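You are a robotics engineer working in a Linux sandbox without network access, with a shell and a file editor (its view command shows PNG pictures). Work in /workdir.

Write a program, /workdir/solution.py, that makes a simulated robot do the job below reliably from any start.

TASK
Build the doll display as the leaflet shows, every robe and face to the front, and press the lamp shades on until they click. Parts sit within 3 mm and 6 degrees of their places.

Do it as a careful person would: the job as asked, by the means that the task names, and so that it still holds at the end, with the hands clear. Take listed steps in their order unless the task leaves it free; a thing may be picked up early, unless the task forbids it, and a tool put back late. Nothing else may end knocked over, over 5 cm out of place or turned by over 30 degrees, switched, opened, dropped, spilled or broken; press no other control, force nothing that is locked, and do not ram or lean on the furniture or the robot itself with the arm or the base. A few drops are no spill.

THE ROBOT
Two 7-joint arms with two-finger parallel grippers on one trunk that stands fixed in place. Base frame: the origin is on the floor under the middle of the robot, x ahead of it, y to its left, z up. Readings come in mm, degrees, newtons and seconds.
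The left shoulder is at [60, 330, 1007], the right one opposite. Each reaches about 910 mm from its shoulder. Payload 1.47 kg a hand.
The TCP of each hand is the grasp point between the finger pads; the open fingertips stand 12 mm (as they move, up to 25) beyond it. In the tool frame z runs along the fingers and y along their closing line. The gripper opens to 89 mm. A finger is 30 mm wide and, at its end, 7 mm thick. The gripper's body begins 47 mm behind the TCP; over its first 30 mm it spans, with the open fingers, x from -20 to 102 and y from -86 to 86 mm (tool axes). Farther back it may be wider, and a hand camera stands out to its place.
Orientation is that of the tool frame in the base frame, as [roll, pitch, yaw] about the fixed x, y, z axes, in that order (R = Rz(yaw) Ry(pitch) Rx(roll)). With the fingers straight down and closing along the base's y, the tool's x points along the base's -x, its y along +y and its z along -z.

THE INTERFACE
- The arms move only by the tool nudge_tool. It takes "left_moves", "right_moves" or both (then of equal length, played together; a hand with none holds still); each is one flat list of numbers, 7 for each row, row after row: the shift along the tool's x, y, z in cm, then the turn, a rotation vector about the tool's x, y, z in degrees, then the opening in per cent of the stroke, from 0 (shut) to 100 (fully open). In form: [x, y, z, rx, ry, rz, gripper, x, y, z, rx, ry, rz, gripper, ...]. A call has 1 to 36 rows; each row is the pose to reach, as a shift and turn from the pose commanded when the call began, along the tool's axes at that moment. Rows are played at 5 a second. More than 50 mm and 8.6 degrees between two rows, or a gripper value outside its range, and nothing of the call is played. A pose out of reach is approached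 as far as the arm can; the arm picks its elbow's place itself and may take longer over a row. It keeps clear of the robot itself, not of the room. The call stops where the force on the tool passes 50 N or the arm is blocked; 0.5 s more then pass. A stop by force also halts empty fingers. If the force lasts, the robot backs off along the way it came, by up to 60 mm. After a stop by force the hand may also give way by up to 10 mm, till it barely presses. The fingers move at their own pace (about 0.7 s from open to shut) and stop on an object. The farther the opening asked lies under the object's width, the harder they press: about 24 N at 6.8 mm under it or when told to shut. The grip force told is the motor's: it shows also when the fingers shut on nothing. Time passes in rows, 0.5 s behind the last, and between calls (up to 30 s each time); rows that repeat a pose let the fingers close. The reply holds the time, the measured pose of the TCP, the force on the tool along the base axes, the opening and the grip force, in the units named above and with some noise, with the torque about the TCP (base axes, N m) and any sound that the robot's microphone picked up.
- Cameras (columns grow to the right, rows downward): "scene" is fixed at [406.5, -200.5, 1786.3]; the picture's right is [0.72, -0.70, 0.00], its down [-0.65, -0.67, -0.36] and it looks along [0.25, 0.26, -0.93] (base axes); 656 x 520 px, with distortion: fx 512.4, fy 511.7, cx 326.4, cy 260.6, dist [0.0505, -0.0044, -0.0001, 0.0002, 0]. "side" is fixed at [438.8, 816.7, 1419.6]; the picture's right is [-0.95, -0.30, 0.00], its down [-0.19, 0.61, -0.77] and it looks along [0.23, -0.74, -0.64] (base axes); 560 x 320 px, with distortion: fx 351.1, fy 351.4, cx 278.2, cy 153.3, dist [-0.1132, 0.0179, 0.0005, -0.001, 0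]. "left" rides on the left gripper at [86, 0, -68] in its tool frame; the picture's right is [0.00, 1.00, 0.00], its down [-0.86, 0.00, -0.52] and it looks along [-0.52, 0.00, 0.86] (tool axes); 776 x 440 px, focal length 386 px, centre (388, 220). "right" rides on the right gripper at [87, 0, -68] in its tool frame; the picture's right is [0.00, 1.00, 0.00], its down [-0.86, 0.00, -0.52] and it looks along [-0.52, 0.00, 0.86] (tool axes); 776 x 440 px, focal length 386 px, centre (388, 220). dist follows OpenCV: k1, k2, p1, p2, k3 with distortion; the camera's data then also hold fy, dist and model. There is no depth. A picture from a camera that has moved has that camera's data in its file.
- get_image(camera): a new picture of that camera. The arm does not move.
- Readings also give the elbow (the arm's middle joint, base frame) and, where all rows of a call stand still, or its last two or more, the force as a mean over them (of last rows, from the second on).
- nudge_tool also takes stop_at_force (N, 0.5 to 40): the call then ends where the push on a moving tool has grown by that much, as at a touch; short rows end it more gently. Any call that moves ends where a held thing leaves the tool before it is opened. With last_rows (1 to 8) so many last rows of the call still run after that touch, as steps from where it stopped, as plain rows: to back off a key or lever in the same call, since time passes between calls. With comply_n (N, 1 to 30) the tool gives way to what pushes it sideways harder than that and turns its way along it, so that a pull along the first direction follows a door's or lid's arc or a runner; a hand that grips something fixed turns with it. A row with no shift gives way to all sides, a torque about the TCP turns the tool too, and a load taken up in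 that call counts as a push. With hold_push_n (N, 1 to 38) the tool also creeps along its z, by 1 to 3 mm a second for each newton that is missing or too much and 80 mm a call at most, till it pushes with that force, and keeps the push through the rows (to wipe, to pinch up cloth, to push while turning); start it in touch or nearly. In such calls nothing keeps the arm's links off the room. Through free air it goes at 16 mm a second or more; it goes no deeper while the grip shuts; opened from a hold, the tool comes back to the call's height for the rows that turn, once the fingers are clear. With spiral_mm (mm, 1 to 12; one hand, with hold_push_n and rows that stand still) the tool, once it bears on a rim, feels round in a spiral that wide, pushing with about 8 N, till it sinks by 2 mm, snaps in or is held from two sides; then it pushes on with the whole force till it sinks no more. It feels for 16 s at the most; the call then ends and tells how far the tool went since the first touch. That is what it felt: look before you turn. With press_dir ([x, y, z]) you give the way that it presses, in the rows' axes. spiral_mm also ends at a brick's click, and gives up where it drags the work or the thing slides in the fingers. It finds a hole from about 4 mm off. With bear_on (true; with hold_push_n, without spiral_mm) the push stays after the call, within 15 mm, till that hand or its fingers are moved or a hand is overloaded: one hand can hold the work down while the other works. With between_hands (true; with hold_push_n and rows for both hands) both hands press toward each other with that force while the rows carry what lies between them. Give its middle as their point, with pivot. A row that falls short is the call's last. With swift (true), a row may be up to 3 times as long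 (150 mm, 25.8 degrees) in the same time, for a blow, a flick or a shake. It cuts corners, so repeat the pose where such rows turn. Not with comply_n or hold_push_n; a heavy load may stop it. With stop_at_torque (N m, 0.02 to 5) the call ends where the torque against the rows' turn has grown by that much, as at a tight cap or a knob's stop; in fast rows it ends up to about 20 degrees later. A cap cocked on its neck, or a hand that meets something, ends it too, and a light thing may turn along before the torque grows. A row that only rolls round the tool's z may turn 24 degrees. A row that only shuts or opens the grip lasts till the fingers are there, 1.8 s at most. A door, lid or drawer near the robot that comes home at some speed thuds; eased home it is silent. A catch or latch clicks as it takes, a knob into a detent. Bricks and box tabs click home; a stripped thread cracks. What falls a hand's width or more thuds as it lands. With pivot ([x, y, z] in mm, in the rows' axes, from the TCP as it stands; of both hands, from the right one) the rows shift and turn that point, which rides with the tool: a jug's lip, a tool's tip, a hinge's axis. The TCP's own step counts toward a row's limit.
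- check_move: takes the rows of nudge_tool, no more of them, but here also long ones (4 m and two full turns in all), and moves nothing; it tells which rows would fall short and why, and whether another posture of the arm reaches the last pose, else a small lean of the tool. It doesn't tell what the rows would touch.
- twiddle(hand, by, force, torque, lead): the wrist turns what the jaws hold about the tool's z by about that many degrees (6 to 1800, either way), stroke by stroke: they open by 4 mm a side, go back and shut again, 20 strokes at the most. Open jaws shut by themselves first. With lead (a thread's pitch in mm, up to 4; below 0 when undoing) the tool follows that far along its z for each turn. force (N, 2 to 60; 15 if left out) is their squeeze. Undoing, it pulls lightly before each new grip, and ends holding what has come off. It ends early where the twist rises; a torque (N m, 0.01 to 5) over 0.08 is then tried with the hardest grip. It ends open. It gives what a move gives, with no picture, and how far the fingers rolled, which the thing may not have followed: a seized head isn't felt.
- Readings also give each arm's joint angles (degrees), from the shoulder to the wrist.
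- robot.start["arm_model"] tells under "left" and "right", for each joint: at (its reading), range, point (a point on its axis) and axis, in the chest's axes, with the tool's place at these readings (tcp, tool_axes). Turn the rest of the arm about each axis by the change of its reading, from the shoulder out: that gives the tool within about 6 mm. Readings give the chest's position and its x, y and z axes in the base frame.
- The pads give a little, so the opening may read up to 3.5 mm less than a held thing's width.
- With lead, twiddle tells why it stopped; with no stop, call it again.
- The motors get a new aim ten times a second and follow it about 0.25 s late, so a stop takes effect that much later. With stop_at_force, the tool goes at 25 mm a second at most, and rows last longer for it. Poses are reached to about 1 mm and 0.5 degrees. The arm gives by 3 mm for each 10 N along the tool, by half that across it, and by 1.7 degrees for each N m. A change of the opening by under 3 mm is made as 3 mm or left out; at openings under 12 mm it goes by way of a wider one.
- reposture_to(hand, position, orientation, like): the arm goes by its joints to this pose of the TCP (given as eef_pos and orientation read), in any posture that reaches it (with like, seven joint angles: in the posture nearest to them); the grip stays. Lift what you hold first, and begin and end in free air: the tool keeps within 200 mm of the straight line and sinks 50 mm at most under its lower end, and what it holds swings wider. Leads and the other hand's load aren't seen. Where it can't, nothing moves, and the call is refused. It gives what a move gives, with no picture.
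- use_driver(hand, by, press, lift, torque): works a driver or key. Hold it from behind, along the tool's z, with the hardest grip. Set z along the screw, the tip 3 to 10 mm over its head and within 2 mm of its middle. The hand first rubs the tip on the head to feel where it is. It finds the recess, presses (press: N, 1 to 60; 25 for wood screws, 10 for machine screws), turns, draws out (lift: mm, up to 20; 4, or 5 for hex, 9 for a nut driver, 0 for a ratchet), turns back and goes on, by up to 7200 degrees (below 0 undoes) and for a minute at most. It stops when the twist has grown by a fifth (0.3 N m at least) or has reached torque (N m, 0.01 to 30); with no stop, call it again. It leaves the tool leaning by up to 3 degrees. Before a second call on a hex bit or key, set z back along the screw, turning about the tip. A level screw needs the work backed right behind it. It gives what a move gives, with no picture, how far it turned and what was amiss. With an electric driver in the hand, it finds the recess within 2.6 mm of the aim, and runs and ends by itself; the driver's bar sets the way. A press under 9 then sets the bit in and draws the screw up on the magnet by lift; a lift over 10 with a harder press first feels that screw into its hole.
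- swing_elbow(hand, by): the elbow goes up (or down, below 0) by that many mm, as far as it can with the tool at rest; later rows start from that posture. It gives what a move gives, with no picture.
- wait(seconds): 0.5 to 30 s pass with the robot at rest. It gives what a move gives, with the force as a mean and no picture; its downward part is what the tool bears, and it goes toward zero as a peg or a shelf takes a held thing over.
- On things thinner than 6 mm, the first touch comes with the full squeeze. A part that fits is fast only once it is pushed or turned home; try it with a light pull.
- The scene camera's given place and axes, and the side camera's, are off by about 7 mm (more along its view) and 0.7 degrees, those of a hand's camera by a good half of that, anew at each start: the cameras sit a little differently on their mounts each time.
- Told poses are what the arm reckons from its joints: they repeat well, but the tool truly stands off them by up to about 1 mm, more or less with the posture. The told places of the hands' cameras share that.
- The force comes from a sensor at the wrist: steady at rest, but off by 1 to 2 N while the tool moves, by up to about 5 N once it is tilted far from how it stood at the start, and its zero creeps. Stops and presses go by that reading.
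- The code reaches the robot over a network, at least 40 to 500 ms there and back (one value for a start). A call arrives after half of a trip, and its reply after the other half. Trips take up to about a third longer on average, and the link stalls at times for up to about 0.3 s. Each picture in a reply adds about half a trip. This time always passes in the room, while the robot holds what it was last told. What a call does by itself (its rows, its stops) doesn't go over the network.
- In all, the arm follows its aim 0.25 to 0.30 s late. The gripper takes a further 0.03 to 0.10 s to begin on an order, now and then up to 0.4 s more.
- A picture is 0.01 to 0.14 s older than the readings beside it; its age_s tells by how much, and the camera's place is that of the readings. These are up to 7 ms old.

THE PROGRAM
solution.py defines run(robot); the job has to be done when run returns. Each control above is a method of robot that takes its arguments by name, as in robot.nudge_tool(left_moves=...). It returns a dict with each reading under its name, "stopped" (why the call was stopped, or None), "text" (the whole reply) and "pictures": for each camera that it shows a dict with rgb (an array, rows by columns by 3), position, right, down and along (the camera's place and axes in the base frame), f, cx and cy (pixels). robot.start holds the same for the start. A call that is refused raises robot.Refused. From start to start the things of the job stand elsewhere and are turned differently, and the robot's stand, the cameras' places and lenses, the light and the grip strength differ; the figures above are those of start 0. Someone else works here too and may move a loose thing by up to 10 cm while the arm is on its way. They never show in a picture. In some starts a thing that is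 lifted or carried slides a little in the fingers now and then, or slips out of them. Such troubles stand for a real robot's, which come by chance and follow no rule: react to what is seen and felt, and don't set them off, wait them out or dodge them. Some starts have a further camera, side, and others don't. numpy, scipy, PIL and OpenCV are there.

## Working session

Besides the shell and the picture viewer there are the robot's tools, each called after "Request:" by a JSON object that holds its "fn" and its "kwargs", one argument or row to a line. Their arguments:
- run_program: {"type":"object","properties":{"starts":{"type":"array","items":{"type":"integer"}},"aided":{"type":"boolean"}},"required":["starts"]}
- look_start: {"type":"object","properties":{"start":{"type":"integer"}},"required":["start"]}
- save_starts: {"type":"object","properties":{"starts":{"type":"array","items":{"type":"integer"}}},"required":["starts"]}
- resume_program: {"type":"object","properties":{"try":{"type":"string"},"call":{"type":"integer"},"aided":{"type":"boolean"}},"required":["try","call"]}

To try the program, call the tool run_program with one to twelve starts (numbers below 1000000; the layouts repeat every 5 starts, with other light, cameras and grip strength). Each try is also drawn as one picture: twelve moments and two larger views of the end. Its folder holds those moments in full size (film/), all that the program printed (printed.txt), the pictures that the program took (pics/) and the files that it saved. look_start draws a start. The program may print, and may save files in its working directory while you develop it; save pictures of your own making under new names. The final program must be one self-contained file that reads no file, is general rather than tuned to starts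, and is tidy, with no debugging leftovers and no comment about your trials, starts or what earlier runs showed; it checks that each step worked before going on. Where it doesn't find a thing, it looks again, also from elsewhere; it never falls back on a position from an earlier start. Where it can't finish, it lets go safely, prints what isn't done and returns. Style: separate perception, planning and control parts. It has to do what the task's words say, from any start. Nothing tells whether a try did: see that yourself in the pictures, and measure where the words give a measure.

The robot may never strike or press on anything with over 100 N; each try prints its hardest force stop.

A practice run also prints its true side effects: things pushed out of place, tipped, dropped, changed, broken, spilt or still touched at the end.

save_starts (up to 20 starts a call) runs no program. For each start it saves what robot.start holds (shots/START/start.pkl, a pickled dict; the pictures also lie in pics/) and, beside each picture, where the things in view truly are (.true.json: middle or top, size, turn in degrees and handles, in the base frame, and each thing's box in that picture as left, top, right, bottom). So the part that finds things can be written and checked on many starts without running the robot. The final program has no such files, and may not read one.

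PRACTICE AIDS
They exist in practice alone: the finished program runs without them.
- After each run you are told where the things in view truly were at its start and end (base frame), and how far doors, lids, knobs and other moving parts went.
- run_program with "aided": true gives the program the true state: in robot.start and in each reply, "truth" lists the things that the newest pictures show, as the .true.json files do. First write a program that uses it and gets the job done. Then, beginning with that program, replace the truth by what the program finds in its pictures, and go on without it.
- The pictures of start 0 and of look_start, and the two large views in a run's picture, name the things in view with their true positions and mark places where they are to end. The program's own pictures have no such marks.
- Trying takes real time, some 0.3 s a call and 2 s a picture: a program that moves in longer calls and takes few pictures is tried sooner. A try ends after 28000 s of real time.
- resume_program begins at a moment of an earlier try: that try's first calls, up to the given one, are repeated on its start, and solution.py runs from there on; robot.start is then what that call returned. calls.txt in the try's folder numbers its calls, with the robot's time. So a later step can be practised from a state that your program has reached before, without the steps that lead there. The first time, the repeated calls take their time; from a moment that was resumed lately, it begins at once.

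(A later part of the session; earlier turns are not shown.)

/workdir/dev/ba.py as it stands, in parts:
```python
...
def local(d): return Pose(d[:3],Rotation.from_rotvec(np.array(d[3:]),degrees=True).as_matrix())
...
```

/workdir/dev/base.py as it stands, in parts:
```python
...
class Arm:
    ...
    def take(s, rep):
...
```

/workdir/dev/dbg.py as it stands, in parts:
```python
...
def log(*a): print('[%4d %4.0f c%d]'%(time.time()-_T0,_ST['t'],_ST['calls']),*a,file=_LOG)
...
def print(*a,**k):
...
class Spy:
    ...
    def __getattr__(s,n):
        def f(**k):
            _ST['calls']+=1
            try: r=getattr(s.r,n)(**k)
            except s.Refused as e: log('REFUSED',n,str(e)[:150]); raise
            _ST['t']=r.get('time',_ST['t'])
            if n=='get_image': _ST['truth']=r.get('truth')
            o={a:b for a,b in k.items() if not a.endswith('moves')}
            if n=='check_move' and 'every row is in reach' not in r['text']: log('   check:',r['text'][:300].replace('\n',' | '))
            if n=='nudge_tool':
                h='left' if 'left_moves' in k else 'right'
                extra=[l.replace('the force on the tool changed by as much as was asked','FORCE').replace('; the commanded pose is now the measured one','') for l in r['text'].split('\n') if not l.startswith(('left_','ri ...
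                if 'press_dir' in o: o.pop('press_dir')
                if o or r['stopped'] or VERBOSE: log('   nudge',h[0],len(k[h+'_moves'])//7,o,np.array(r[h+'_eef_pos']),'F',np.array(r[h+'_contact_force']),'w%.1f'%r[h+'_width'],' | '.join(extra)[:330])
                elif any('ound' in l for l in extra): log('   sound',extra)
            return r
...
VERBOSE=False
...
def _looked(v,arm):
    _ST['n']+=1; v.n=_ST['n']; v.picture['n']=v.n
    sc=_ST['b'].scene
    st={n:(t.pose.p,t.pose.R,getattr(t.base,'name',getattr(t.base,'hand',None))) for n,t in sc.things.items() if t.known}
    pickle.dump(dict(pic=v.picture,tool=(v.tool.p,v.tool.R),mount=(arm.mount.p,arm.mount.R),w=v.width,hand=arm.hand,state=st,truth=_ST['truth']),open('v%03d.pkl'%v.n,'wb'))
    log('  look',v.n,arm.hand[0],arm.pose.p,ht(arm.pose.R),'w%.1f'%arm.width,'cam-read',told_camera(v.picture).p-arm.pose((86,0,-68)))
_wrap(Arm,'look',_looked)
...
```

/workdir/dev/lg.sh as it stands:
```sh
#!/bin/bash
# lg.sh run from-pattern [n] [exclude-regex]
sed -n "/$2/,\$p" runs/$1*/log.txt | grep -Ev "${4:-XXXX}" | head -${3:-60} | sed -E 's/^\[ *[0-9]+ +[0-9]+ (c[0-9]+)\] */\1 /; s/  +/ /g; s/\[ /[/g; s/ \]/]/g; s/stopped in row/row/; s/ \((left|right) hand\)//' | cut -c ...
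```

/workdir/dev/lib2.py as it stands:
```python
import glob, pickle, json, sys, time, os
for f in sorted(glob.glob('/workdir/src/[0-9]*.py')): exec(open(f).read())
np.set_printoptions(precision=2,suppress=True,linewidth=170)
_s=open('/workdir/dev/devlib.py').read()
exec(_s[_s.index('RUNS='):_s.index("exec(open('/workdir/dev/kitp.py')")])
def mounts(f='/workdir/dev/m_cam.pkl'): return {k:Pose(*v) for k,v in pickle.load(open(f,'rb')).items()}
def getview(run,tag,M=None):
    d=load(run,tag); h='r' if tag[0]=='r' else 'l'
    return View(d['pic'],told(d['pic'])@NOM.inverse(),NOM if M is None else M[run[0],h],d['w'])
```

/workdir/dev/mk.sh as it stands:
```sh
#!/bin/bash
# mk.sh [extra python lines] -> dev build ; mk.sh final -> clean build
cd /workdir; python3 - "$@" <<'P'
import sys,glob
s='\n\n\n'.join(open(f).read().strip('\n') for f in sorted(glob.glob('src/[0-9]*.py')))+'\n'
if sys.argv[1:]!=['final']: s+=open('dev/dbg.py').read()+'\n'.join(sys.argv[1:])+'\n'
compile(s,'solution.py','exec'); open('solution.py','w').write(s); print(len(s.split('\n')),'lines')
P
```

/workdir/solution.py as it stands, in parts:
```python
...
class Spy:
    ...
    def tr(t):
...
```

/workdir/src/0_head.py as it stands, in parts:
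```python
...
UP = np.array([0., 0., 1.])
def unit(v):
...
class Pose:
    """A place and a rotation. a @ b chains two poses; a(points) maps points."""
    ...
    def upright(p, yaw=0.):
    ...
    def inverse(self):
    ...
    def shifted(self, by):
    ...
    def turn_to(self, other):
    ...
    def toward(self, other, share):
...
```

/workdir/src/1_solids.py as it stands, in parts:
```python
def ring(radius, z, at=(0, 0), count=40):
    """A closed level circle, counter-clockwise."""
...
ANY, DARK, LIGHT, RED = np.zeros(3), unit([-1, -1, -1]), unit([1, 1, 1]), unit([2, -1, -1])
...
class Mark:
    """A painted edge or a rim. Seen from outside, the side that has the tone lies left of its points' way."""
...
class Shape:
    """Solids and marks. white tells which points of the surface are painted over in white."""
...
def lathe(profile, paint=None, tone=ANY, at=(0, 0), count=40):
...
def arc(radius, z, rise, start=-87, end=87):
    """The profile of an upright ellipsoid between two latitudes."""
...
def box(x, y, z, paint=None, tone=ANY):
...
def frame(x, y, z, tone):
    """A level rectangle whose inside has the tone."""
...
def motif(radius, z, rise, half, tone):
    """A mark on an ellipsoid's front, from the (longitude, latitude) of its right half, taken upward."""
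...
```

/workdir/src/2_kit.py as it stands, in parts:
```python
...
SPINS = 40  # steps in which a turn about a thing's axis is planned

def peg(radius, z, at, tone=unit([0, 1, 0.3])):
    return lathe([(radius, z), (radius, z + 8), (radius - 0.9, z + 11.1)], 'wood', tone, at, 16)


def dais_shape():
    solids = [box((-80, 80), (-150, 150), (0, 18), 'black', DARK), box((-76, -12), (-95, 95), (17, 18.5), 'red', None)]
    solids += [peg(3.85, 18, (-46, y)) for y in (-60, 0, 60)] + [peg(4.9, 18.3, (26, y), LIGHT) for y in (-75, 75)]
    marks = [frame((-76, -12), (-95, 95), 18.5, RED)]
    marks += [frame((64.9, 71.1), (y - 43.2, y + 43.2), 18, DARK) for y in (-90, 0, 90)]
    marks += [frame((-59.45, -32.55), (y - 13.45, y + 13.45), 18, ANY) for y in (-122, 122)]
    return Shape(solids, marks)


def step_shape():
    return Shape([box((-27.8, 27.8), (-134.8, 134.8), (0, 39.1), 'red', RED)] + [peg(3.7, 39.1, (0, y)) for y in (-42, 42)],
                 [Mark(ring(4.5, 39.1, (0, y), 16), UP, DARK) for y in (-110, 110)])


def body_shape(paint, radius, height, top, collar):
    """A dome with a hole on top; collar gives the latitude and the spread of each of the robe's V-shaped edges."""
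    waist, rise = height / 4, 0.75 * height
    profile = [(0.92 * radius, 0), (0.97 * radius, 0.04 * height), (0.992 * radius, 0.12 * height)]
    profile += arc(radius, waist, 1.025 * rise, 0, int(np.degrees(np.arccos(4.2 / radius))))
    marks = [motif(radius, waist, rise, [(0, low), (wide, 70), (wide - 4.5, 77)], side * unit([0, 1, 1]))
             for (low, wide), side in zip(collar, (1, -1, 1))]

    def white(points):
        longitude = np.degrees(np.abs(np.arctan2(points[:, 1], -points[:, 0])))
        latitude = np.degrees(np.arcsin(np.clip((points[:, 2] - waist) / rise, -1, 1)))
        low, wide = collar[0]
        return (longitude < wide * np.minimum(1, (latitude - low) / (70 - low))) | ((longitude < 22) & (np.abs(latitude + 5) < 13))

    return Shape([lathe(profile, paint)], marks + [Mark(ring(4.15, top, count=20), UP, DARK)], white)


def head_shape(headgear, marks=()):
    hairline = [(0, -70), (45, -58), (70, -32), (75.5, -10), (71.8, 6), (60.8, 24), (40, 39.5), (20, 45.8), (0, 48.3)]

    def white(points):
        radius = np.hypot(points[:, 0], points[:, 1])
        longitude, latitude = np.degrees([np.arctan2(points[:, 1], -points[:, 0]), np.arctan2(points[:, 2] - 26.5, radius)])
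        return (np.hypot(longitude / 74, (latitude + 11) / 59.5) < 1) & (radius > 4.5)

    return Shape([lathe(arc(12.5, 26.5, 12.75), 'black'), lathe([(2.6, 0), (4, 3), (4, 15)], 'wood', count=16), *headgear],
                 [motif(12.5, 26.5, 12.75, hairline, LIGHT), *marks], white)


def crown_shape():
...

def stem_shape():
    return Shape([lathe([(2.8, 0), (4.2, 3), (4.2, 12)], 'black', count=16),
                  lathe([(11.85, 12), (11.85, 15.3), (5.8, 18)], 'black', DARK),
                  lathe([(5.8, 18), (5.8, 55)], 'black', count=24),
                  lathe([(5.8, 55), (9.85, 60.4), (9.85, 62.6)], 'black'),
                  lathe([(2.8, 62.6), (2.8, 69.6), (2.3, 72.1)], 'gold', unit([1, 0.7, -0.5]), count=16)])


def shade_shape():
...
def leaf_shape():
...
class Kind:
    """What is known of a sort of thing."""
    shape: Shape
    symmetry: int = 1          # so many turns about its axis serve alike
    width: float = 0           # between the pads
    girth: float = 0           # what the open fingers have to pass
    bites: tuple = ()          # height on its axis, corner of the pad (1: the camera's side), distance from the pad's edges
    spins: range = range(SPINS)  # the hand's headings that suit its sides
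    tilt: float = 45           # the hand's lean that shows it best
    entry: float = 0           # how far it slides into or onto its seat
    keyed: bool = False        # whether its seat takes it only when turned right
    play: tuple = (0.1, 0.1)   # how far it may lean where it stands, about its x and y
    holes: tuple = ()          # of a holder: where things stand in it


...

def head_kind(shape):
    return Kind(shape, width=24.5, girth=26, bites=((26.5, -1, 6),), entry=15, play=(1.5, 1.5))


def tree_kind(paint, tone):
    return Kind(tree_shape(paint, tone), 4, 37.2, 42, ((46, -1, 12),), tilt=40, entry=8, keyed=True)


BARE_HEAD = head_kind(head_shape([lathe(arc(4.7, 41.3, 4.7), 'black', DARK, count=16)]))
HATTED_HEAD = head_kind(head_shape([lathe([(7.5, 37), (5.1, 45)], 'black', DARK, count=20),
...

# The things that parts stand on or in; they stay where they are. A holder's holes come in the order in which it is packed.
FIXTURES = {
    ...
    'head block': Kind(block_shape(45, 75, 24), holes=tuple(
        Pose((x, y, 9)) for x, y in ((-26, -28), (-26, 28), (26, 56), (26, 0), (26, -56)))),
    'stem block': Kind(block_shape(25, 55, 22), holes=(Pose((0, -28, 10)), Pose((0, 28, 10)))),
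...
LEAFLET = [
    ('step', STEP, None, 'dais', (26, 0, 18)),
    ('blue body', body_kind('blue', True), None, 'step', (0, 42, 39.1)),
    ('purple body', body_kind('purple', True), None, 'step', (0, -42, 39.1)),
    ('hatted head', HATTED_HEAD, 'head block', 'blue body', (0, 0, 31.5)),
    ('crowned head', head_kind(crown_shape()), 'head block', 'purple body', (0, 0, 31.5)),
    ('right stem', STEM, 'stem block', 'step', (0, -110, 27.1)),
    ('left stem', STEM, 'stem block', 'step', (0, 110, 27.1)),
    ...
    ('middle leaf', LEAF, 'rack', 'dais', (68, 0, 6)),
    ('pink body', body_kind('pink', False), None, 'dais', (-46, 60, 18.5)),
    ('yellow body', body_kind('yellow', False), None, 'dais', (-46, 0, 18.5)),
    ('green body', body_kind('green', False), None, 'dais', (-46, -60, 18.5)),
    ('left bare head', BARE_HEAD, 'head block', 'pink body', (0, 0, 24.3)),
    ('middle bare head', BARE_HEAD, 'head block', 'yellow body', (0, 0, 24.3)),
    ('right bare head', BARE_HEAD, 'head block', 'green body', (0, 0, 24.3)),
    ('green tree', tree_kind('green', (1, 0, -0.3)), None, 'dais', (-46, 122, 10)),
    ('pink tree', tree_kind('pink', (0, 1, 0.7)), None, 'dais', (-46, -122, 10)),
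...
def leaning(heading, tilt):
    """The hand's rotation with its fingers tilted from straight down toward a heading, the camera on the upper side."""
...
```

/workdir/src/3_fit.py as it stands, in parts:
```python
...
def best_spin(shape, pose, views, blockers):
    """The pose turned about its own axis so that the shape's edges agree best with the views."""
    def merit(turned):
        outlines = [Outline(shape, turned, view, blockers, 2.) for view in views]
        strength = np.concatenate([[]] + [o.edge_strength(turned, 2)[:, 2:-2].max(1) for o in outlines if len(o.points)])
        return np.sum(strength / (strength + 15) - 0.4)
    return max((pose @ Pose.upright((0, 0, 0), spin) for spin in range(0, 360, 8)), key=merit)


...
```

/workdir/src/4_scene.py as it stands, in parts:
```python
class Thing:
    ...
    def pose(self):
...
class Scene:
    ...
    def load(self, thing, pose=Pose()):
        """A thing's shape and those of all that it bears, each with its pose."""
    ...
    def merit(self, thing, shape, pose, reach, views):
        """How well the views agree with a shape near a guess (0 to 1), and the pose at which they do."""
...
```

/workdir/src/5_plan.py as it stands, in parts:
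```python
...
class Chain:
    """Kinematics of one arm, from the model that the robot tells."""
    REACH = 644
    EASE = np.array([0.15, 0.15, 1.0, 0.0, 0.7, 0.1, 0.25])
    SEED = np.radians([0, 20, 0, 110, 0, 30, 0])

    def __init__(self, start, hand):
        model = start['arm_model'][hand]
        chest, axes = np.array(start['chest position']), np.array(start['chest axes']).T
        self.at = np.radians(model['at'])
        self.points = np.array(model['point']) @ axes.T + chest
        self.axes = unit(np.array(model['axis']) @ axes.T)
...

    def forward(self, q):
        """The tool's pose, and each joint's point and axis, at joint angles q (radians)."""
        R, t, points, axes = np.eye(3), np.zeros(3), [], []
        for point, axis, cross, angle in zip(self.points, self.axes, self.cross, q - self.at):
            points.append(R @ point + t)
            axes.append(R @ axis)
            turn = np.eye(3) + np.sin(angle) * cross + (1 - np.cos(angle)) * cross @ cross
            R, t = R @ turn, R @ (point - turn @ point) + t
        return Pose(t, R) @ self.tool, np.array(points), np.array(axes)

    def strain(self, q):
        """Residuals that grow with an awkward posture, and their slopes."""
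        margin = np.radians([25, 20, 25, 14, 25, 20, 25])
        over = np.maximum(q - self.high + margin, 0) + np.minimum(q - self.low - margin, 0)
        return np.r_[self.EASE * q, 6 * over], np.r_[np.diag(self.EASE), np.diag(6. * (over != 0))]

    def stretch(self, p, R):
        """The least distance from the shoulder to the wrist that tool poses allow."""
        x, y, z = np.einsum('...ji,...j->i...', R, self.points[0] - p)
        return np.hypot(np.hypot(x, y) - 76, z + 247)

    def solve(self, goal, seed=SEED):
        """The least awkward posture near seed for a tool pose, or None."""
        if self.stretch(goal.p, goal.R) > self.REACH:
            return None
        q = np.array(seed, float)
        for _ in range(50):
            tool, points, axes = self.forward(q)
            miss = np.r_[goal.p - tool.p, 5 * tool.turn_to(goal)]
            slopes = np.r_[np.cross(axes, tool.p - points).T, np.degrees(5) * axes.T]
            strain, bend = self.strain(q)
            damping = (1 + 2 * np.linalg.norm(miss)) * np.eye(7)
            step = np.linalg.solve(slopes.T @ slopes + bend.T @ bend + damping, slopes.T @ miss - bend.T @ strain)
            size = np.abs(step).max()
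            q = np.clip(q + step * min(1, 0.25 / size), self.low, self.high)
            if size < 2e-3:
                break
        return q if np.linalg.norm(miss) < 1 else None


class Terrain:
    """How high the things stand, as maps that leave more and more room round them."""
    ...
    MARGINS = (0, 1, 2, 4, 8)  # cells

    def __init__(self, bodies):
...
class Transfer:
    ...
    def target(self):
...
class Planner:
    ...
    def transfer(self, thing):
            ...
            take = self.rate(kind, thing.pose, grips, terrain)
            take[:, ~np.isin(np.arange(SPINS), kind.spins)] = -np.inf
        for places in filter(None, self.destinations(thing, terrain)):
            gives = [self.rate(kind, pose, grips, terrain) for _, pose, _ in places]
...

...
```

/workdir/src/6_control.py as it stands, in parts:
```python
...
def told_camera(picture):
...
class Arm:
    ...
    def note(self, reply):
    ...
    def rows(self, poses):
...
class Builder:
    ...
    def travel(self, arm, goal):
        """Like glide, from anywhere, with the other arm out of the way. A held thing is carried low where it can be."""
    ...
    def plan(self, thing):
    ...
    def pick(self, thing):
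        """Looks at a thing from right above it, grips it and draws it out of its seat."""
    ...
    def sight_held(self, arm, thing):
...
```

View /tmp/a.png

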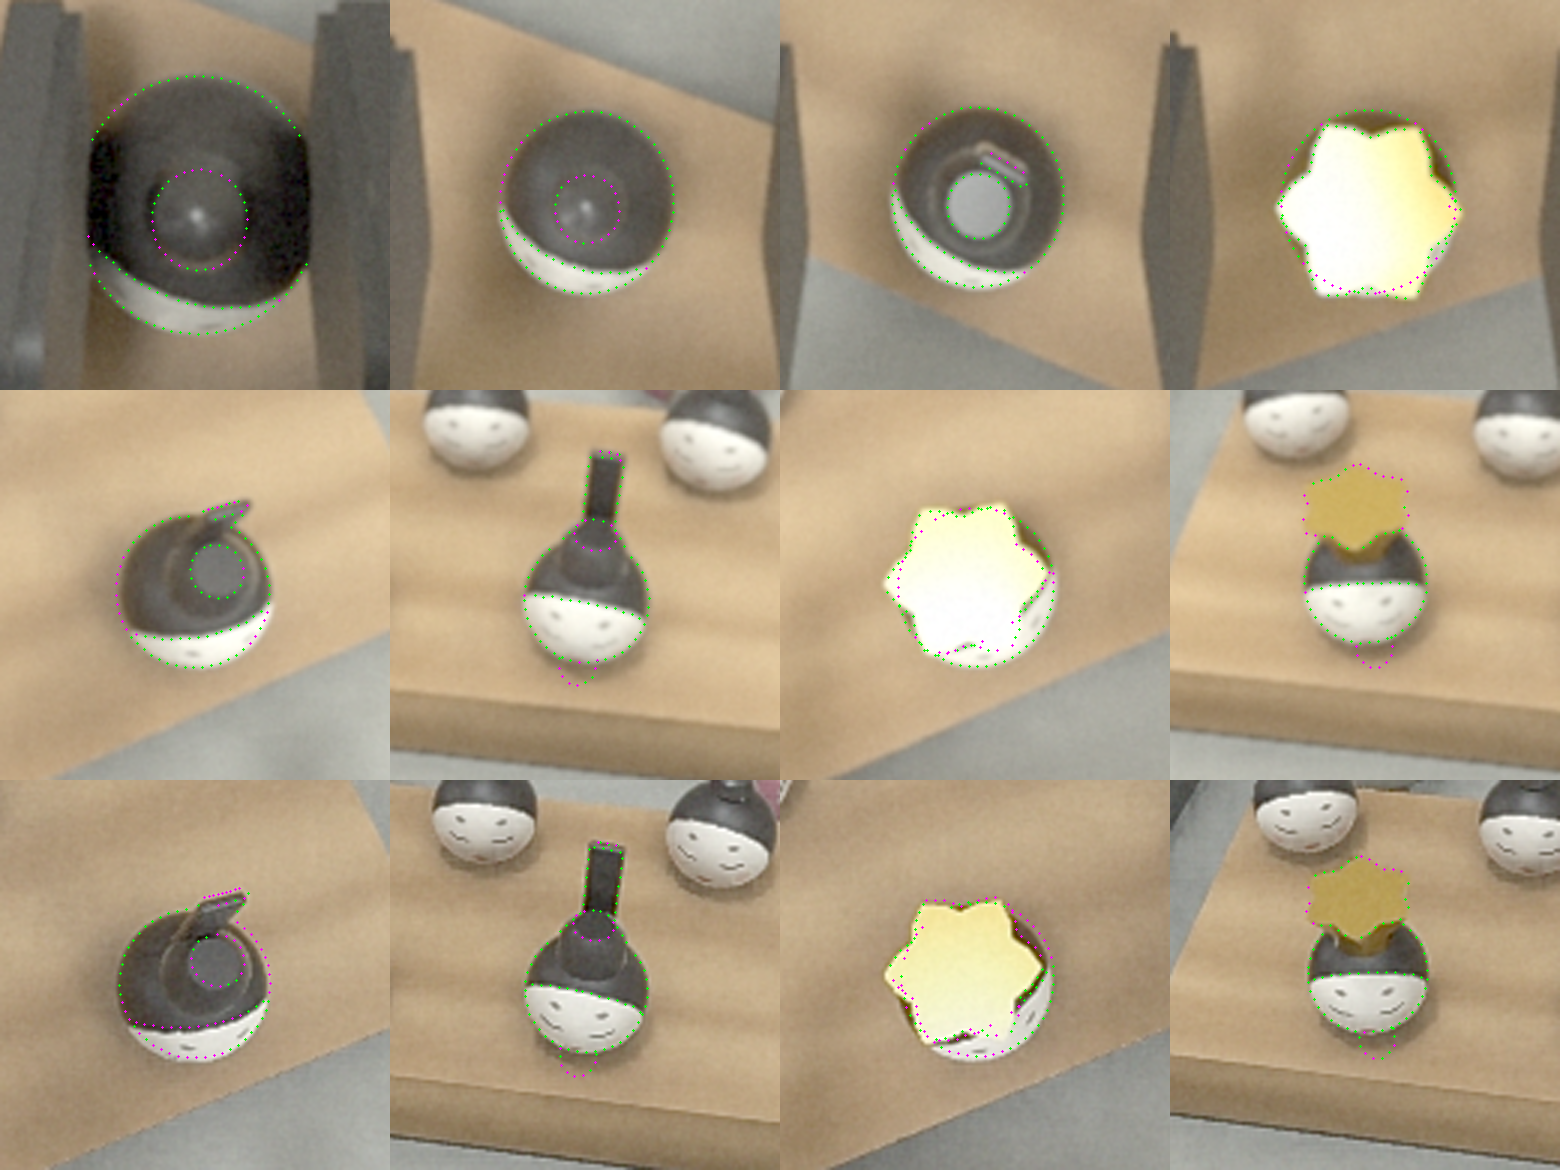

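```bash
cd /workdir && cat > dev/ed.py <<'E'
def sub(f,a,b):
    import glob
    f=glob.glob(f'/workdir/src/{f}*')[0] if isinstance(f,int) else f
    s=open(f).read(); assert s.count(a)==1,(f,a,s.count(a)); open(f,'w').write(s.replace(a,b))
def span(f,a,b,new):
    import glob
    f=glob.glob(f'/workdir/src/{f}*')[0] if isinstance(f,int) else f
    s=open(f).read(); assert s.count(a)==1,(f,a,s.count(a)); i=s.index(a); j=s.index(b,i) if b else len(s); open(f,'w').write(s[:i]+new+s[j:])
E
python3 - <<'E'
exec(open('/workdir/dev/ed.py').read())
span(2,'def peg(','def body_shape','''def peg(radius, z, at, tone=unit([0, 1, 0.3])):
    return lathe([(radius, z), (radius, z + 8), (radius - 0.9, z + 11)], 'wood', tone, at, 16)


def dais_shape():
    solids = [box((-80, 80), (-150, 150), (1, 19.6), 'black', DARK), box((-76, -12), (-95, 95), (19, 20.1), 'red', None)]
    solids += [peg(3.85, 19.7, (-46, y)) for y in (-60, 0, 60)] + [peg(4.9, 20, (26, y), LIGHT) for y in (-75, 75)]
    marks = [frame((-76, -12), (-95, 95), 20.1, RED)]
    marks += [frame((64.9, 71.1), (y - 43.2, y + 43.2), 19.6, DARK) for y in (-90, 0, 90)]
    marks += [frame((-59.45, -32.55), (y - 13.45, y + 13.45), 19.6, ANY) for y in (-122, 122)]
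    return Shape(solids, marks)


def step_shape():
    return Shape([box((-27.8, 27.8), (-134.8, 134.8), (0.5, 39.8), 'red', RED)] + [peg(3.7, 39.8, (0, y)) for y in (-42, 42)],
                 [Mark(ring(4.5, 39.8, (0, y), 16), UP, DARK) for y in (-110, 110)])


''')
span(2,'def head_shape','def stem_shape','''def head_shape(headgear, marks):
    hairline = [(0, -70), (45, -58), (70, -32), (75.6, -10), (72.1, 6), (62, 24), (40, 40.8), (20, 47), (0, 49.5)]

    def white(points):
        radius = np.hypot(points[:, 0], points[:, 1])
        longitude, latitude = np.degrees([np.arctan2(points[:, 1], -points[:, 0]), np.arctan2(points[:, 2] - 27, radius)])
        return (np.hypot(longitude / 74, (latitude + 11) / 59.5) < 1) & (radius > 4.5)

    return Shape([lathe(arc(12.6, 27, 12.6), 'black'), lathe([(2.6, 0), (4, 3), (4, 16)], 'wood', count=16), *headgear],
                 [motif(12.6, 27, 12.6, hairline, LIGHT), *marks], white)


def bare_head_shape():
    return head_shape([lathe(arc(4.7, 42, 4.7), 'black', DARK, count=16)], [Mark(ring(4.25, 44.5, count=20), UP, LIGHT)])


def hatted_head_shape():
    return head_shape([lathe([(8, 38), (4.06, 47)], 'black', DARK, count=20), box((5.4, 7), (-3.15, 3.15), (41, 62.4), 'black', DARK)],
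                      [Mark(ring(4.06, 47, count=24), UP, LIGHT), frame((5.4, 7), (-3.15, 3.15), 62.4, LIGHT)])


def crowned_head_shape():
    star = ring(1, 49.9, count=24)
    star[:, :2] *= np.resize([11.75, 10.25, 8.8, 10.25], 25)[:, None]
    return head_shape([lathe([(5, 39), (11.4, 49.9)], 'gold', None, count=6)], [Mark(star, UP, unit([1, 0.8, 0]))])


''')
sub(2,"    spins: range = range(SPINS)  # the hand's headings that suit its sides\n","    sides: tuple = (1, 0, 0)   # every nth of the hand's spins suits its sides, from which on, and what any other costs\n")
span(2,'def head_kind','def tree_kind','''def head_kind(shape):
    return Kind(shape, width=24.5, girth=26, bites=((27, -1, 6),), sides=(5, 0, 4), entry=15)


''')
span(2,'BARE_HEAD = ','# The things that parts','''BARE_HEAD = head_kind(bare_head_shape())
STEP = Kind(step_shape(), 2, 56, 58, ((24, -1, 12),), (20, 10, np.inf), entry=11, keyed=True)
STEM = Kind(stem_shape(), SPINS, 12, 24, ((40, 1, 5),), tilt=40, entry=12)
SHADE = Kind(shade_shape(), SPINS, 34.4, 35, ((18.5, -1, 10),), entry=9.5)
LEAF = Kind(leaf_shape(), 2, 85.5, 86, ((143, -1, 7), (149, -1, 4)), (20, 0, np.inf), 35, 12, True, (0.5, 4))

''')
sub(2,"Pose((x, y, 9))","Pose((x, y, 8.4))")
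s=open('/workdir/src/2_kit.py').read()
for a,b in (("(26, 0, 18)","(26, 0, 20)"),("42, 39.1)","42, 40)"),("HATTED_HEAD,","head_kind(hatted_head_shape()),"),("head_kind(crown_shape())","head_kind(crowned_head_shape())"),("110, 27.1)","110, 28)"),("0, 18.5)),\n    ('","0, 20)),\n    ('"),("0, 0, 31.5","0, 0, 31"),("0, 0, 24.3","0, 0, 24"),("0, 6)),\n    ('","0, 8)),\n    ('"),("122, 10)","122, 12)")):
    assert a in s,a; s=s.replace(a,b)
open('/workdir/src/2_kit.py','w').write(s)
sub(5,"            take[:, ~np.isin(np.arange(SPINS), kind.spins)] = -np.inf\n","            every, first, cost = kind.sides\n            take[:, np.arange(SPINS) % every != first] -= cost\n")
sub(3,"    return max((pose @ Pose.upright((0, 0, 0), spin) for spin in range(0, 360, 8)), key=merit)","    best = max((pose @ Pose.upright((0, 0, 0), spin) for spin in range(0, 360, 8)), key=merit)\n    return best if merit(best) > merit(pose) + 4 else pose")
sub('/workdir/dev/dbg.py',"np.array(r[h+'_contact_force']),","np.array(r[h+'_contact_force']),np.array(r[h+'_joint angles']).astype(int) if VERBOSE else '',")
sub('/workdir/dev/dbg.py',",'cam-read',told_camera(v.picture).p-arm.pose((86,0,-68)))",")")
sub('/workdir/dev/dbg.py',"            if n=='nudge_tool':","            if n=='reposture_to' and VERBOSE: log('   repo',np.array(r[k['hand']+'_eef_pos']),np.array(k['like']).astype(int),np.array(r[k['hand']+'_joint angles']).astype(int))\n            if n=='nudge_tool':")
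E
sed -n '/^LEAFLET/,/^]/p' src/2_kit.py | cut -c1-110 | head -22
cat > /tmp/e1.py <<'E'
RESUME=('012',128); VERBOSE=True
def MAIN(b):
    t=b.scene.things['hatted head']; import dataclasses
    t.kind=dataclasses.replace(t.kind,sides=(40,3,9))
    arm=b.arms[1]; b.pick(t); b.sight_held(arm,t); tr=b.plan(t)
    goal=tr.target@t.local.inverse(); g=goal.shifted(21*UP-40*unit(goal.R[:,0]*(1,1,0)))
    b.travel(arm,g)
    log('mine here',np.degrees(arm.chain.solve(arm.pose)).astype(int),'goal',np.degrees(arm.chain.solve(goal)).astype(int),arm.chain.stretch(goal.p,goal.R))
    log(np.degrees(arm.chain.low),np.degrees(arm.chain.high))
    log(arm.robot.check_move(**arm.rows([goal.shifted(25*UP)]))['text'][:400])
    for by in (-30,-30,60,40):
        r=arm.note(arm.robot.swing_elbow(hand='right',by=by)); log(by,arm.pose.p,r['right_joint angles'],r['right_elbow'],arm.robot.check_move(**arm.rows([goal.shifted(25*UP)]))['text'][:200])
E
dev/mk.sh "$(cat /tmp/e1.py)"
```

```text
LEAFLET = [
    ('step', STEP, None, 'dais', (26, 0, 20)),
    ('blue body', body_kind('blue', True), None, 'step', (0, 42, 40)),
    ('purple body', body_kind('purple', True), None, 'step', (0, -42, 40)),
    ('hatted head', head_kind(hatted_head_shape()), 'head block', 'blue body', (0, 0, 31)),
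    ('crowned head', head_kind(crowned_head_shape()), 'head block', 'purple body', (0, 0, 31)),
    ('right stem', STEM, 'stem block', 'step', (0, -110, 28)),
    ('left stem', STEM, 'stem block', 'step', (0, 110, 28)),
    ('left shade', SHADE, None, 'left stem', (0, 0, 62.6)),
    ('right shade', SHADE, None, 'right stem', (0, 0, 62.6)),
    ('right leaf', LEAF, 'rack', 'dais', (68, -90, 8)),
    ('left leaf', LEAF, 'rack', 'dais', (68, 90, 8)),
    ('middle leaf', LEAF, 'rack', 'dais', (68, 0, 8)),
    ('pink body', body_kind('pink', False), None, 'dais', (-46, 60, 20)),
    ('yellow body', body_kind('yellow', False), None, 'dais', (-46, 0, 20)),
    ('green body', body_kind('green', False), None, 'dais', (-46, -60, 20)),
    ('left bare head', BARE_HEAD, 'head block', 'pink body', (0, 0, 24)),
    ('middle bare head', BARE_HEAD, 'head block', 'yellow body', (0, 0, 24)),
    ('right bare head', BARE_HEAD, 'head block', 'green body', (0, 0, 24)),
    ('green tree', tree_kind('green', (1, 0, -0.3)), None, 'dais', (-46, 122, 12)),
    ('pink tree', tree_kind('pink', (0, 1, 0.7)), None, 'dais', (-46, -122, 12)),
]
1581 lines
```

Request:
{"fn": "resume_program", "kwargs": {
  "try": "012_start1",
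  "call": 128,
  "aided": true
}}

```text
start 1: the program ran to its end; ended at 229 s after 25 calls; force stops 0; side effects: doll head0 is still touched; picture: runs/014_start1/film.png
truly, at the start (base frame, mm): black dais middle [729.0, 48.0, 755.0], turned -88.0 degrees; red step middle [563.0, 41.0, 765.0], turned -97.0 degrees; gold screen leaf middle [702.0, 354.0, 823.0], turned 4.0 degrees; gold screen leaf middle [705.0, 309.0, 823.0], turned 4.0 degrees; gold screen leaf middle [709.0, 256.0, 823.0], turned 4.0 degrees; blue doll body middle [822.0, -155.0, 763.0], turned -72.0 degrees; tall-hatted doll head middle [694.0, -243.0, 779.0], turned -94.0 degrees; purple doll body middle [614.0, -245.0, 763.0], turned -119.0 degrees; crowned doll head middle [691.0, -187.0, 773.0], turned -76.0 degrees; pink doll body middle [814.0, -265.0, 760.0], turned -77.0 degrees; bare doll head middle [748.0, -268.0, 771.0], turned -103.0 degrees; yellow doll body middle [558.0, -162.0, 760.0], turned -117.0 degrees; bare doll head middle [741.0, -156.0, 771.0], turned -67.0 degrees; green doll body middle [624.0, -327.0, 760.0], turned -97.0 degrees; bare doll head middle [745.0, -212.0, 771.0], turned -85.0 degrees; black lamp stem middle [568.0, 281.0, 785.0], turned -109.0 degrees
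truly, at the end (base frame, mm): black dais middle [729.0, 48.0, 755.0], turned -88.0 degrees; red step middle [755.0, 49.0, 785.0], turned -88.0 degrees; gold screen leaf middle [702.0, 354.0, 823.0], turned 4.0 degrees; gold screen leaf middle [705.0, 309.0, 823.0], turned 4.0 degrees; gold screen leaf middle [709.0, 256.0, 823.0], turned 4.0 degrees; blue doll body middle [753.0, 91.0, 823.0], turned -87.0 degrees; tall-hatted doll head middle [717.0, 72.0, 881.0], turned -87.0 degrees; purple doll body middle [757.0, 7.0, 823.0], turned -87.0 degrees; crowned doll head middle [691.0, -187.0, 773.0], turned -76.0 degrees; pink doll body middle [814.0, -265.0, 760.0], turned -77.0 degrees; bare doll head middle [748.0, -268.0, 771.0], turned -103.0 degrees; yellow doll body middle [558.0, -162.0, 760.0], turned -117.0 degrees; bare doll head middle [741.0, -156.0, 771.0], turned -67.0 degrees; green doll body middle [624.0, -327.0, 760.0], turned -97.0 degrees; bare doll head middle [745.0, -212.0, 771.0], turned -85.0 degrees; black lamp stem middle [568.0, 281.0, 785.0], turned -109.0 degrees
```

```bash
cd /workdir && W=260 dev/lg.sh 014 '.' 60 'plan '
```

```text
c131 nudge r 6 {} [753.2 4.5 990.7] F [0.4 0. -0.3] [1 38 31 83 -52 22 40] w35.5 
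c132 repo [687.7 -246. 990.] [-1 10 9 116 47 14 -60] [-2 10 11 116 47 14 -59]
c134 nudge r 7 {} [688.5 -245.9 848.6] F [0.5 -0.1 0.1] [-14 29 28 110 92 0 -112] w35.5 
c135 look 1 r [688.5 -245.9 848.6] (25,44) w35.5
c135 fit hatted head [1] OK 0.86/98 d [1.2 -0.5 -0.4] [0. 0. -2.3] at [694.5 -243.2 748.] [0. 0. -3.8] TRUE d[-0.5 0.2] foot 748 yaw -4 tilt 0
c136 nudge r 2 {} [688.7 -245.5 839.3] F [0.2 -0.1 -0.2] [-13 31 28 106 107 -2 -126] w35.5 
c137 nudge r 2 {} [688.9 -245.4 839.8] F [0.3 -0.1 -0.1] [-12 31 26 106 110 -1 -128] w35.5 
c138 nudge r 2 {} [687.8 -246.1 839.6] F [0.2 -0.1 -0.2] [-12 31 26 107 110 -1 -128] w35.5 
c139 nudge r 11 {'stop_at_force': 3} [688.6 -245.5 793.7] F [0.1 -0.3 0.1] [-3 35 14 104 123 4 -139] w35.5 
c140 nudge r 3 {} [688.5 -245.4 793.7] F [0.2 -0.3 0.1] [-3 35 15 104 123 4 -139] w23.7 
c140 fingers 0 w23.7 [688.5 -245.4 793.7] F [0.2 -0.3 0.1]
c141 nudge r 6 {'stop_at_force': 15} [688.9 -246.1 817.] F [0.5 -0.1 -0.4] [-8 33 21 105 117 0 -134] w23.7 
c142 look 2 r [688.9 -246.1 817.] (23,45) w23.7
c142 fit hatted head held [2] OK 0.88/124 d [-0.6 0.3 0.3] [0. 0.9 2.2] at [694.3 -243.6 772.] [0. 0.9 -1.7] TRUE d[-0.8 -0.4] foot 771 yaw -1 tilt 1
c144 nudge r 19 {} [711.9 67.4 894.5] F [0.1 0.1 0.1] [26 72 48 25 116 -47 -155] w23.7 
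c144 mine here [37 41 -7 92 -3 1 9] goal [35 51 -6 78 -3 5 10] 575.2754464152086
c144 [-175. -116. -175. 28. -175. -95. -175.] [175. 118. 175. 181. 175. 178. 175.]
c145 check: right hand would fall short: row 1 (row 1: the arm is stretched; short by 42.0 mm and 0.0 degrees; another posture of the arm reaches the last pose)
c145 right hand would fall short: row 1 (row 1: the arm is stretched; short by 42.0 mm and 0.0 degrees; another posture of the arm reaches the last pose)
c147 check: right hand would fall short: row 1 (row 1: the arm is stretched; short by 41.0 mm and 1.0 degrees; another posture of the arm reaches the last pose)
c147 -30 [711.4 68.7 895.1] [25.8, 72.4, 50.9, 26.7, 113.9, -47.4, -154.0] [303.0, -167.6, 1064.1] right hand would fall short: row 1 (row 1: the arm is stretched; short by 41.0 mm and 1.0 degrees; another posture of the arm reaches the last pose)
c149 check: right hand would fall short: row 1 (row 1: the arm is stretched; short by 41.0 mm and 1.0 degrees; another posture of the arm reaches the last pose)
c149 -30 [711.3 68.7 895.] [25.8, 72.4, 50.9, 26.7, 113.9, -47.4, -154.0] [303.0, -167.6, 1064.1] right hand would fall short: row 1 (row 1: the arm is stretched; short by 41.0 mm and 1.0 degrees; another posture of the arm reaches the last pose)
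c151 check: right hand would fall short: row 1 (row 1: the arm is stretched; short by 41.0 mm and 1.0 degrees; another posture of the arm reaches the last pose)
c151 60 [711.3 68.7 895.1] [25.8, 72.4, 50.9, 26.7, 113.9, -47.4, -154.0] [303.0, -167.6, 1064.1] right hand would fall short: row 1 (row 1: the arm is stretched; short by 41.0 mm and 1.0 degrees; another posture of the arm reaches the last pose)
c153 check: right hand would fall short: row 1 (row 1: the arm is stretched; short by 41.0 mm and 1.0 degrees; another posture of the arm reaches the last pose)
c153 40 [711.3 68.7 895.1] [25.8, 72.4, 50.9, 26.7, 113.9, -47.4, -154.0] [303.0, -167.6, 1064.1] right hand would fall short: row 1 (row 1: the arm is stretched; short by 41.0 mm and 1.0 degrees; another posture of the arm reaches the last pose)
c153 END
```

```bash
cd /workdir/dev && cat > /tmp/t6.py <<'E'
exec(open('/workdir/dev/lib2.py').read())
st=pickle.load(open('/workdir/shots/1/start.pkl','rb')); ch=Chain(st,'right'); print(st['right_joint angles'],st['left_joint angles'])
Q=np.radians([[-2,10,11,116,47,14,-59],[-14,29,28,110,92,0,-112],[-13,31,28,106,107,-2,-126],[-12,31,26,107,110,-1,-128],[-3,35,14,104,123,4,-139],[-8,33,21,105,117,0,-134],[26,72,48,25,116,-47,-155]])
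def jac(q):
    tool,points,axes=ch.forward(q); return tool,np.r_[np.cross(axes,tool.p-points).T,300*axes.T],points
def follow(q,goal,n=40):
    s=ch.forward(q)[0]
    for k in range(n):
        g=s.toward(goal,(k+1)/n)
        for _ in range(3):
            t,J,_=jac(q); q=q+np.linalg.pinv(J)@np.r_[g.p-t.p,300*np.radians(t.turn_to(g))]
    return q
for a,b in zip(Q,Q[1:]):
    t,J,pts=jac(b); u,s,vt=np.linalg.svd(J)
    print(np.degrees(b).astype(int),'leastnorm',np.degrees(follow(a,t)).round().astype(int),'elbow',pts[3].round(),'smin %.0f'%s[-1],'null',vt[-1].round(2))
# q6 by tilt
for tgt,h in (((690,-245,795),5),((750,90,875),30),((750,90,875),0),((560,-160,770),10),((680,-10,790),20),((820,-150,770),10),((790,-40,900),0)):
    print(tgt,h,[(t,*(np.degrees(q)[[3,4,5]].round().astype(int).tolist() if q is not None else ())) for t in (15,25,35,45,55) for q in [ch.solve(Pose(tgt,leaning(h,t)))]])
E
OMP_NUM_THREADS=1 python3 /tmp/t6.py
```

```text
[-14.4, 8.3, -29.8, 97.2, 4.4, 75.7, 134.9] [52.8, -25.3, -27.2, 117.5, -11.3, 85.4, -151.2]
[ -14   29   28  110   92    0 -112] leastnorm [ -16   30   31  110   91   -1 -112] elbow [ 243. -350. 1241.] smin 24 null [ 0.59 -0.15 -0.71  0.01  0.19  0.3   0.05]
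[ -13   31   28  106  107   -2 -126] leastnorm [ -11   30   26  106  106   -1 -124] elbow [ 251. -349. 1234.] smin 23 null [ 0.5  -0.17 -0.61  0.12 -0.22  0.27  0.46]
[ -12   31   26  107  110   -1 -128] leastnorm [ -12   31   26  107  110   -1 -128] elbow [ 252. -347. 1234.] smin 25 null [ 0.5  -0.15 -0.59  0.12 -0.25  0.26  0.48]
[  -3   35   14  104  123    4 -139] leastnorm [  -4   35   15  104  124    4 -140] elbow [ 270. -328. 1218.] smin 38 null [ 0.49 -0.1  -0.55  0.12 -0.29  0.24  0.54]
[  -8   33   21  105  117    0 -134] leastnorm [  -7   33   20  105  116    1 -133] elbow [ 262. -339. 1226.] smin 30 null [ 0.46 -0.13 -0.53  0.14 -0.33  0.24  0.56]
[  26   72   48   25  116  -47 -155] leastnorm [  26   71   45   28  118  -46 -154] elbow [ 303. -168. 1064.] smin 3 null [ 0.05  0.23  0.65 -0.38 -0.56 -0.22 -0.14]
(690, -245, 795) 5 [(15, 103, -1, 27), (25, 112, -2, 10), (35, 119, 1, -8), (45, 123, 5, -25), (55, 124, 5, -42)]
(750, 90, 875) 30 [(15,), (25, 45, -1, 48), (35, 66, -1, 25), (45, 77, -2, 7), (55, 82, 1, -10)]
(750, 90, 875) 0 [(15,), (25,), (35, 54, -18, 39), (45, 66, -26, 26), (55, 72, -33, 15)]
(560, -160, 770) 10 [(15, 129, -5, 13), (25, 136, 1, -4), (35, 141, 14, -22), (45, 143, 15, -40), (55, 143, 15, -58)]
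(680, -10, 790) 20 [(15, 84, -2, 35), (25, 95, -4, 17), (35, 103, -2, 0), (45, 108, 9, -17), (55, 109, 15, -33)]
(820, -150, 770) 10 [(15, 37, -1, 54), (25, 63, -2, 30), (35, 75, -2, 11), (45, 82, 1, -6), (55, 84, 7, -22)]
(790, -40, 900) 0 [(15,), (25, 54, -8, 49), (35, 70, -15, 30), (45, 80, -20, 15), (55, 87, -4, 0)]
```

```bash
cd /workdir && python3 - <<'E'
exec(open('/workdir/dev/ed.py').read())
span(5,'    def forward(self, q):','    def strain(','''    def forward(self, q):
        """The tool's pose, and each joint's point and axis, at joint angles q (radians)."""
        R, t, points, axes = np.eye(3), np.zeros(3), [], []
        for point, axis, cross, angle in zip(self.points, self.axes, self.cross, q - self.at):
            points.append(R @ point + t)
            axes.append(R @ axis)
            turn = np.eye(3) + np.sin(angle) * cross + (1 - np.cos(angle)) * cross @ cross
            R, t = R @ turn, R @ (point - turn @ point) + t
        return Pose(t, R) @ self.tool, np.array(points), np.array(axes)

    def linearise(self, q, goal):
        """By how much the tool misses a goal (a degree counts as 5 mm), and how the joints move it."""
        tool, points, axes = self.forward(q)
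        return np.r_[goal.p - tool.p, 5 * tool.turn_to(goal)], np.r_[np.cross(axes, tool.p - points).T, np.degrees(5) * axes.T]

    def agility(self, q):
        """How readily the tool moves in its most sluggish direction, in mm for a radian."""
        return np.linalg.svd(self.linearise(q, self.tool)[1], compute_uv=False)[-1]

''')
span(5,'    def solve(self, goal','class Terrain','''    def solve(self, goal):
        """The least awkward posture for a tool pose, or None."""
        if self.stretch(goal.p, goal.R) > self.REACH:
            return None
        q = self.SEED
        for _ in range(50):
            miss, slopes = self.linearise(q, goal)
            strain, bend = self.strain(q)
            damping = (0.3 + 2 * np.linalg.norm(miss)) * np.eye(7)
            step = np.linalg.solve(slopes.T @ slopes + bend.T @ bend + damping, slopes.T @ miss - bend.T @ strain)
            size = np.abs(step).max()
            q = np.clip(q + step * min(1, 0.25 / size), self.low, self.high)
            if size < 2e-3:
                break
        return q if np.linalg.norm(miss) < 1 else None

    def follow(self, q, goal):
        """The posture in which the arm arrives when rows lead its tool straight to a goal; None if it doesn't."""
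        if q is None:
            return None
        start = self.forward(q)[0]
        steps = int(np.linalg.norm(self.linearise(q, goal)[0]) / 20) + 2
        for share in np.minimum(np.arange(1, steps + 3) / steps, 1):
            miss, slopes = self.linearise(q, start.toward(goal, share))
            q = q + slopes.T @ np.linalg.solve(slopes @ slopes.T + 4 * np.eye(6), miss)
            if np.any(q < self.low) or np.any(q > self.high - 0.1):
                return None
        return q if np.linalg.norm(miss) < 1 else None


''')
sub(5,"EASE = np.array([0.15, 0.15, 1.0, 0.0, 0.7, 0.1, 0.25])","EASE = np.array([0.15, 0.15, 0.7, 0.0, 1.0, 0.1, 0.25])")
E
cd dev; cat > /tmp/t6.py <<'E'
exec(open('/workdir/dev/lib2.py').read())
st=pickle.load(open('/workdir/shots/1/start.pkl','rb')); ch=Chain(st,'right')
t0=time.time()
for tgt,h in (((690,-245,795),5),((690,-245,795),25),((690,-245,795),-30),((690,-245,990),25),((750,90,875),30),((750,90,875),0),((750,90,875),45),((560,-160,770),10),((560,-160,770),90),((680,-10,790),0),((820,-150,770),10),((790,-40,900),0)):
    print(tgt,h,[(t,*(np.degrees(q)[[2,3,4,5]].round().astype(int).tolist()+[int(ch.agility(q))] if q is not None else ())) for t in (25,35,45,55) for q in [ch.solve(Pose(tgt,leaning(h,t)))]])
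print(time.time()-t0); t0=time.time()
q=ch.solve(Pose((690,-245,795),leaning(25,45))); q2=ch.follow(q,Pose((750,90,875),leaning(30,45))); print(np.degrees(q2),ch.agility(q2),time.time()-t0)
E
OMP_NUM_THREADS=1 python3 /tmp/t6.py; cat u2.py
```

```text
(690, -245, 795) 5 [(25, -2, 112, -1, 10, 80), (35, -4, 119, 0, -8, 64), (45, -5, 123, 2, -25, 71), (55, -4, 125, 4, -41, 90)]
(690, -245, 795) 25 [(25, 15, 111, 3, 12, 86), (35, 26, 118, -1, -4, 75), (45, 32, 122, -9, -19, 80), (55, 31, 123, -19, -33, 84)]
(690, -245, 795) -30 [(25, -26, 107, -6, 21, 101), (35, -41, 112, -3, 9, 103), (45, -52, 116, 3, 0, 117), (55, -60, 119, 7, -6, 120)]
(690, -245, 990) 25 [(25, 9, 102, 9, 39, 102), (35, 18, 112, 18, 24, 74), (45, 56, 120, 11, 7, 55), (55, 65, 127, -7, -9, 74)]
(750, 90, 875) 30 [(25, 0, 45, 0, 48, 38), (35, -1, 66, -1, 25, 76), (45, -2, 77, 0, 7, 88), (55, -3, 82, 0, -10, 72)]
(750, 90, 875) 0 [(25,), (35, -20, 55, -7, 39, 56), (45, -32, 67, -8, 24, 77), (55, -46, 74, -6, 12, 90)]
(750, 90, 875) 45 [(25, 6, 42, 2, 50, 33), (35, 11, 64, 3, 28, 72), (45, 19, 75, 2, 10, 91), (55, 29, 81, -2, -5, 82)]
(560, -160, 770) 10 [(25, -13, 136, 0, -4, 52), (35, -15, 141, 6, -22, 61), (45, -11, 144, 11, -40, 81), (55, -6, 143, 14, -57, 100)]
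(560, -160, 770) 90 [(25, 38, 120, 10, 29, 105), (35, 51, 121, 8, 28, 112), (45, 58, 121, 5, 28, 118), (55, 61, 119, 4, 31, 120)]
(680, -10, 790) 0 [(25, -17, 92, -4, 23, 102), (35, -29, 99, -3, 9, 98), (45, -41, 104, 3, -4, 100), (55, -50, 107, 10, -14, 102)]
(820, -150, 770) 10 [(25, -2, 63, -1, 30, 71), (35, -3, 75, -1, 11, 96), (45, -6, 82, 0, -6, 82), (55, -7, 84, 3, -22, 78)]
(790, -40, 900) 0 [(25, -9, 54, -4, 48, 52), (35, -17, 71, -6, 30, 80), (45, -28, 81, -5, 14, 91), (55, -42, 87, 0, -1, 92)]
0.16048121452331543
[36.78 52.07 -6.4  76.23 12.62  7.09 -6.95] 83.45862076494437 0.008938074111938477
exec(open('/workdir/dev/lib2.py').read())
PO=pickle.load(open('/workdir/dev/poses.pkl','rb'))
NM={'dais':'dais','rack':'rack','head block':'hblock','stem block':'sblock','step':'step','blue body':'blue','purple body':'purple','hatted head':'hat','crowned head':'crown','right stem':'stem0','left stem':'stem1','left shade':'shade0','right shade':'shade1','right leaf':'leaf2','left leaf':'leaf0','middle leaf':'leaf1','pink body':'pink','yellow body':'yellow','green body':'green','left bare head':'bare0','middle bare head':'bare1','right bare head':'bare2','green tree':'gtree','pink tree':'ptree'}
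class A:
    def __init__(s,st,h): s.hand=h; s.chain=Chain(st,h)
def ht(R): return round(np.degrees(np.arctan2(R[0,1],-R[1,1]))),round(np.degrees(np.arcsin(R[2,0])))
def world(run):
    st=pickle.load(open(f'/workdir/shots/{run}/start.pkl','rb')); sc=Scene(); arms=[A(st,h) for h in('left','right')]
    for n,t in sc.things.items(): t.put(Pose(*PO[run,NM[n]][2:]),t.holder)
    return sc,arms,Planner(sc,arms)
if __name__=='__main__':
  for run in sys.argv[1]:
    sc,arms,pl=world(run)
    for t in sc.parts:
      for k in range(3):
        t0=time.time(); tr=pl.transfer(t); dt=time.time()-t0
        if tr is None: print(run,t.name,'NONE'); t.put(t.home,t.support); break
        T=Terrain(sc.bodies(t)); cl=np.r_[hand_cloud(gape(t.kind)),hand_cloud(t.kind.width,False)]
        a,b=t.pose@tr.grip,tr.target@tr.grip
        print(run,t.name.ljust(17),tr.arm.hand[0],ht(a.R),ht(b.R),'room',T.room(a(cl)),T.room(b(cl)),'stretch',round(tr.arm.chain.stretch(a.p,a.R)),round(tr.arm.chain.stretch(b.p,b.R)),'z%.0f'%tr.grip.p[2],tr.base and tr.base.name,'%.1fs'%dt)
        t.put(tr.target,tr.base)
        if tr.base is t.support and abs(t.misfit()[3])<2: break
```

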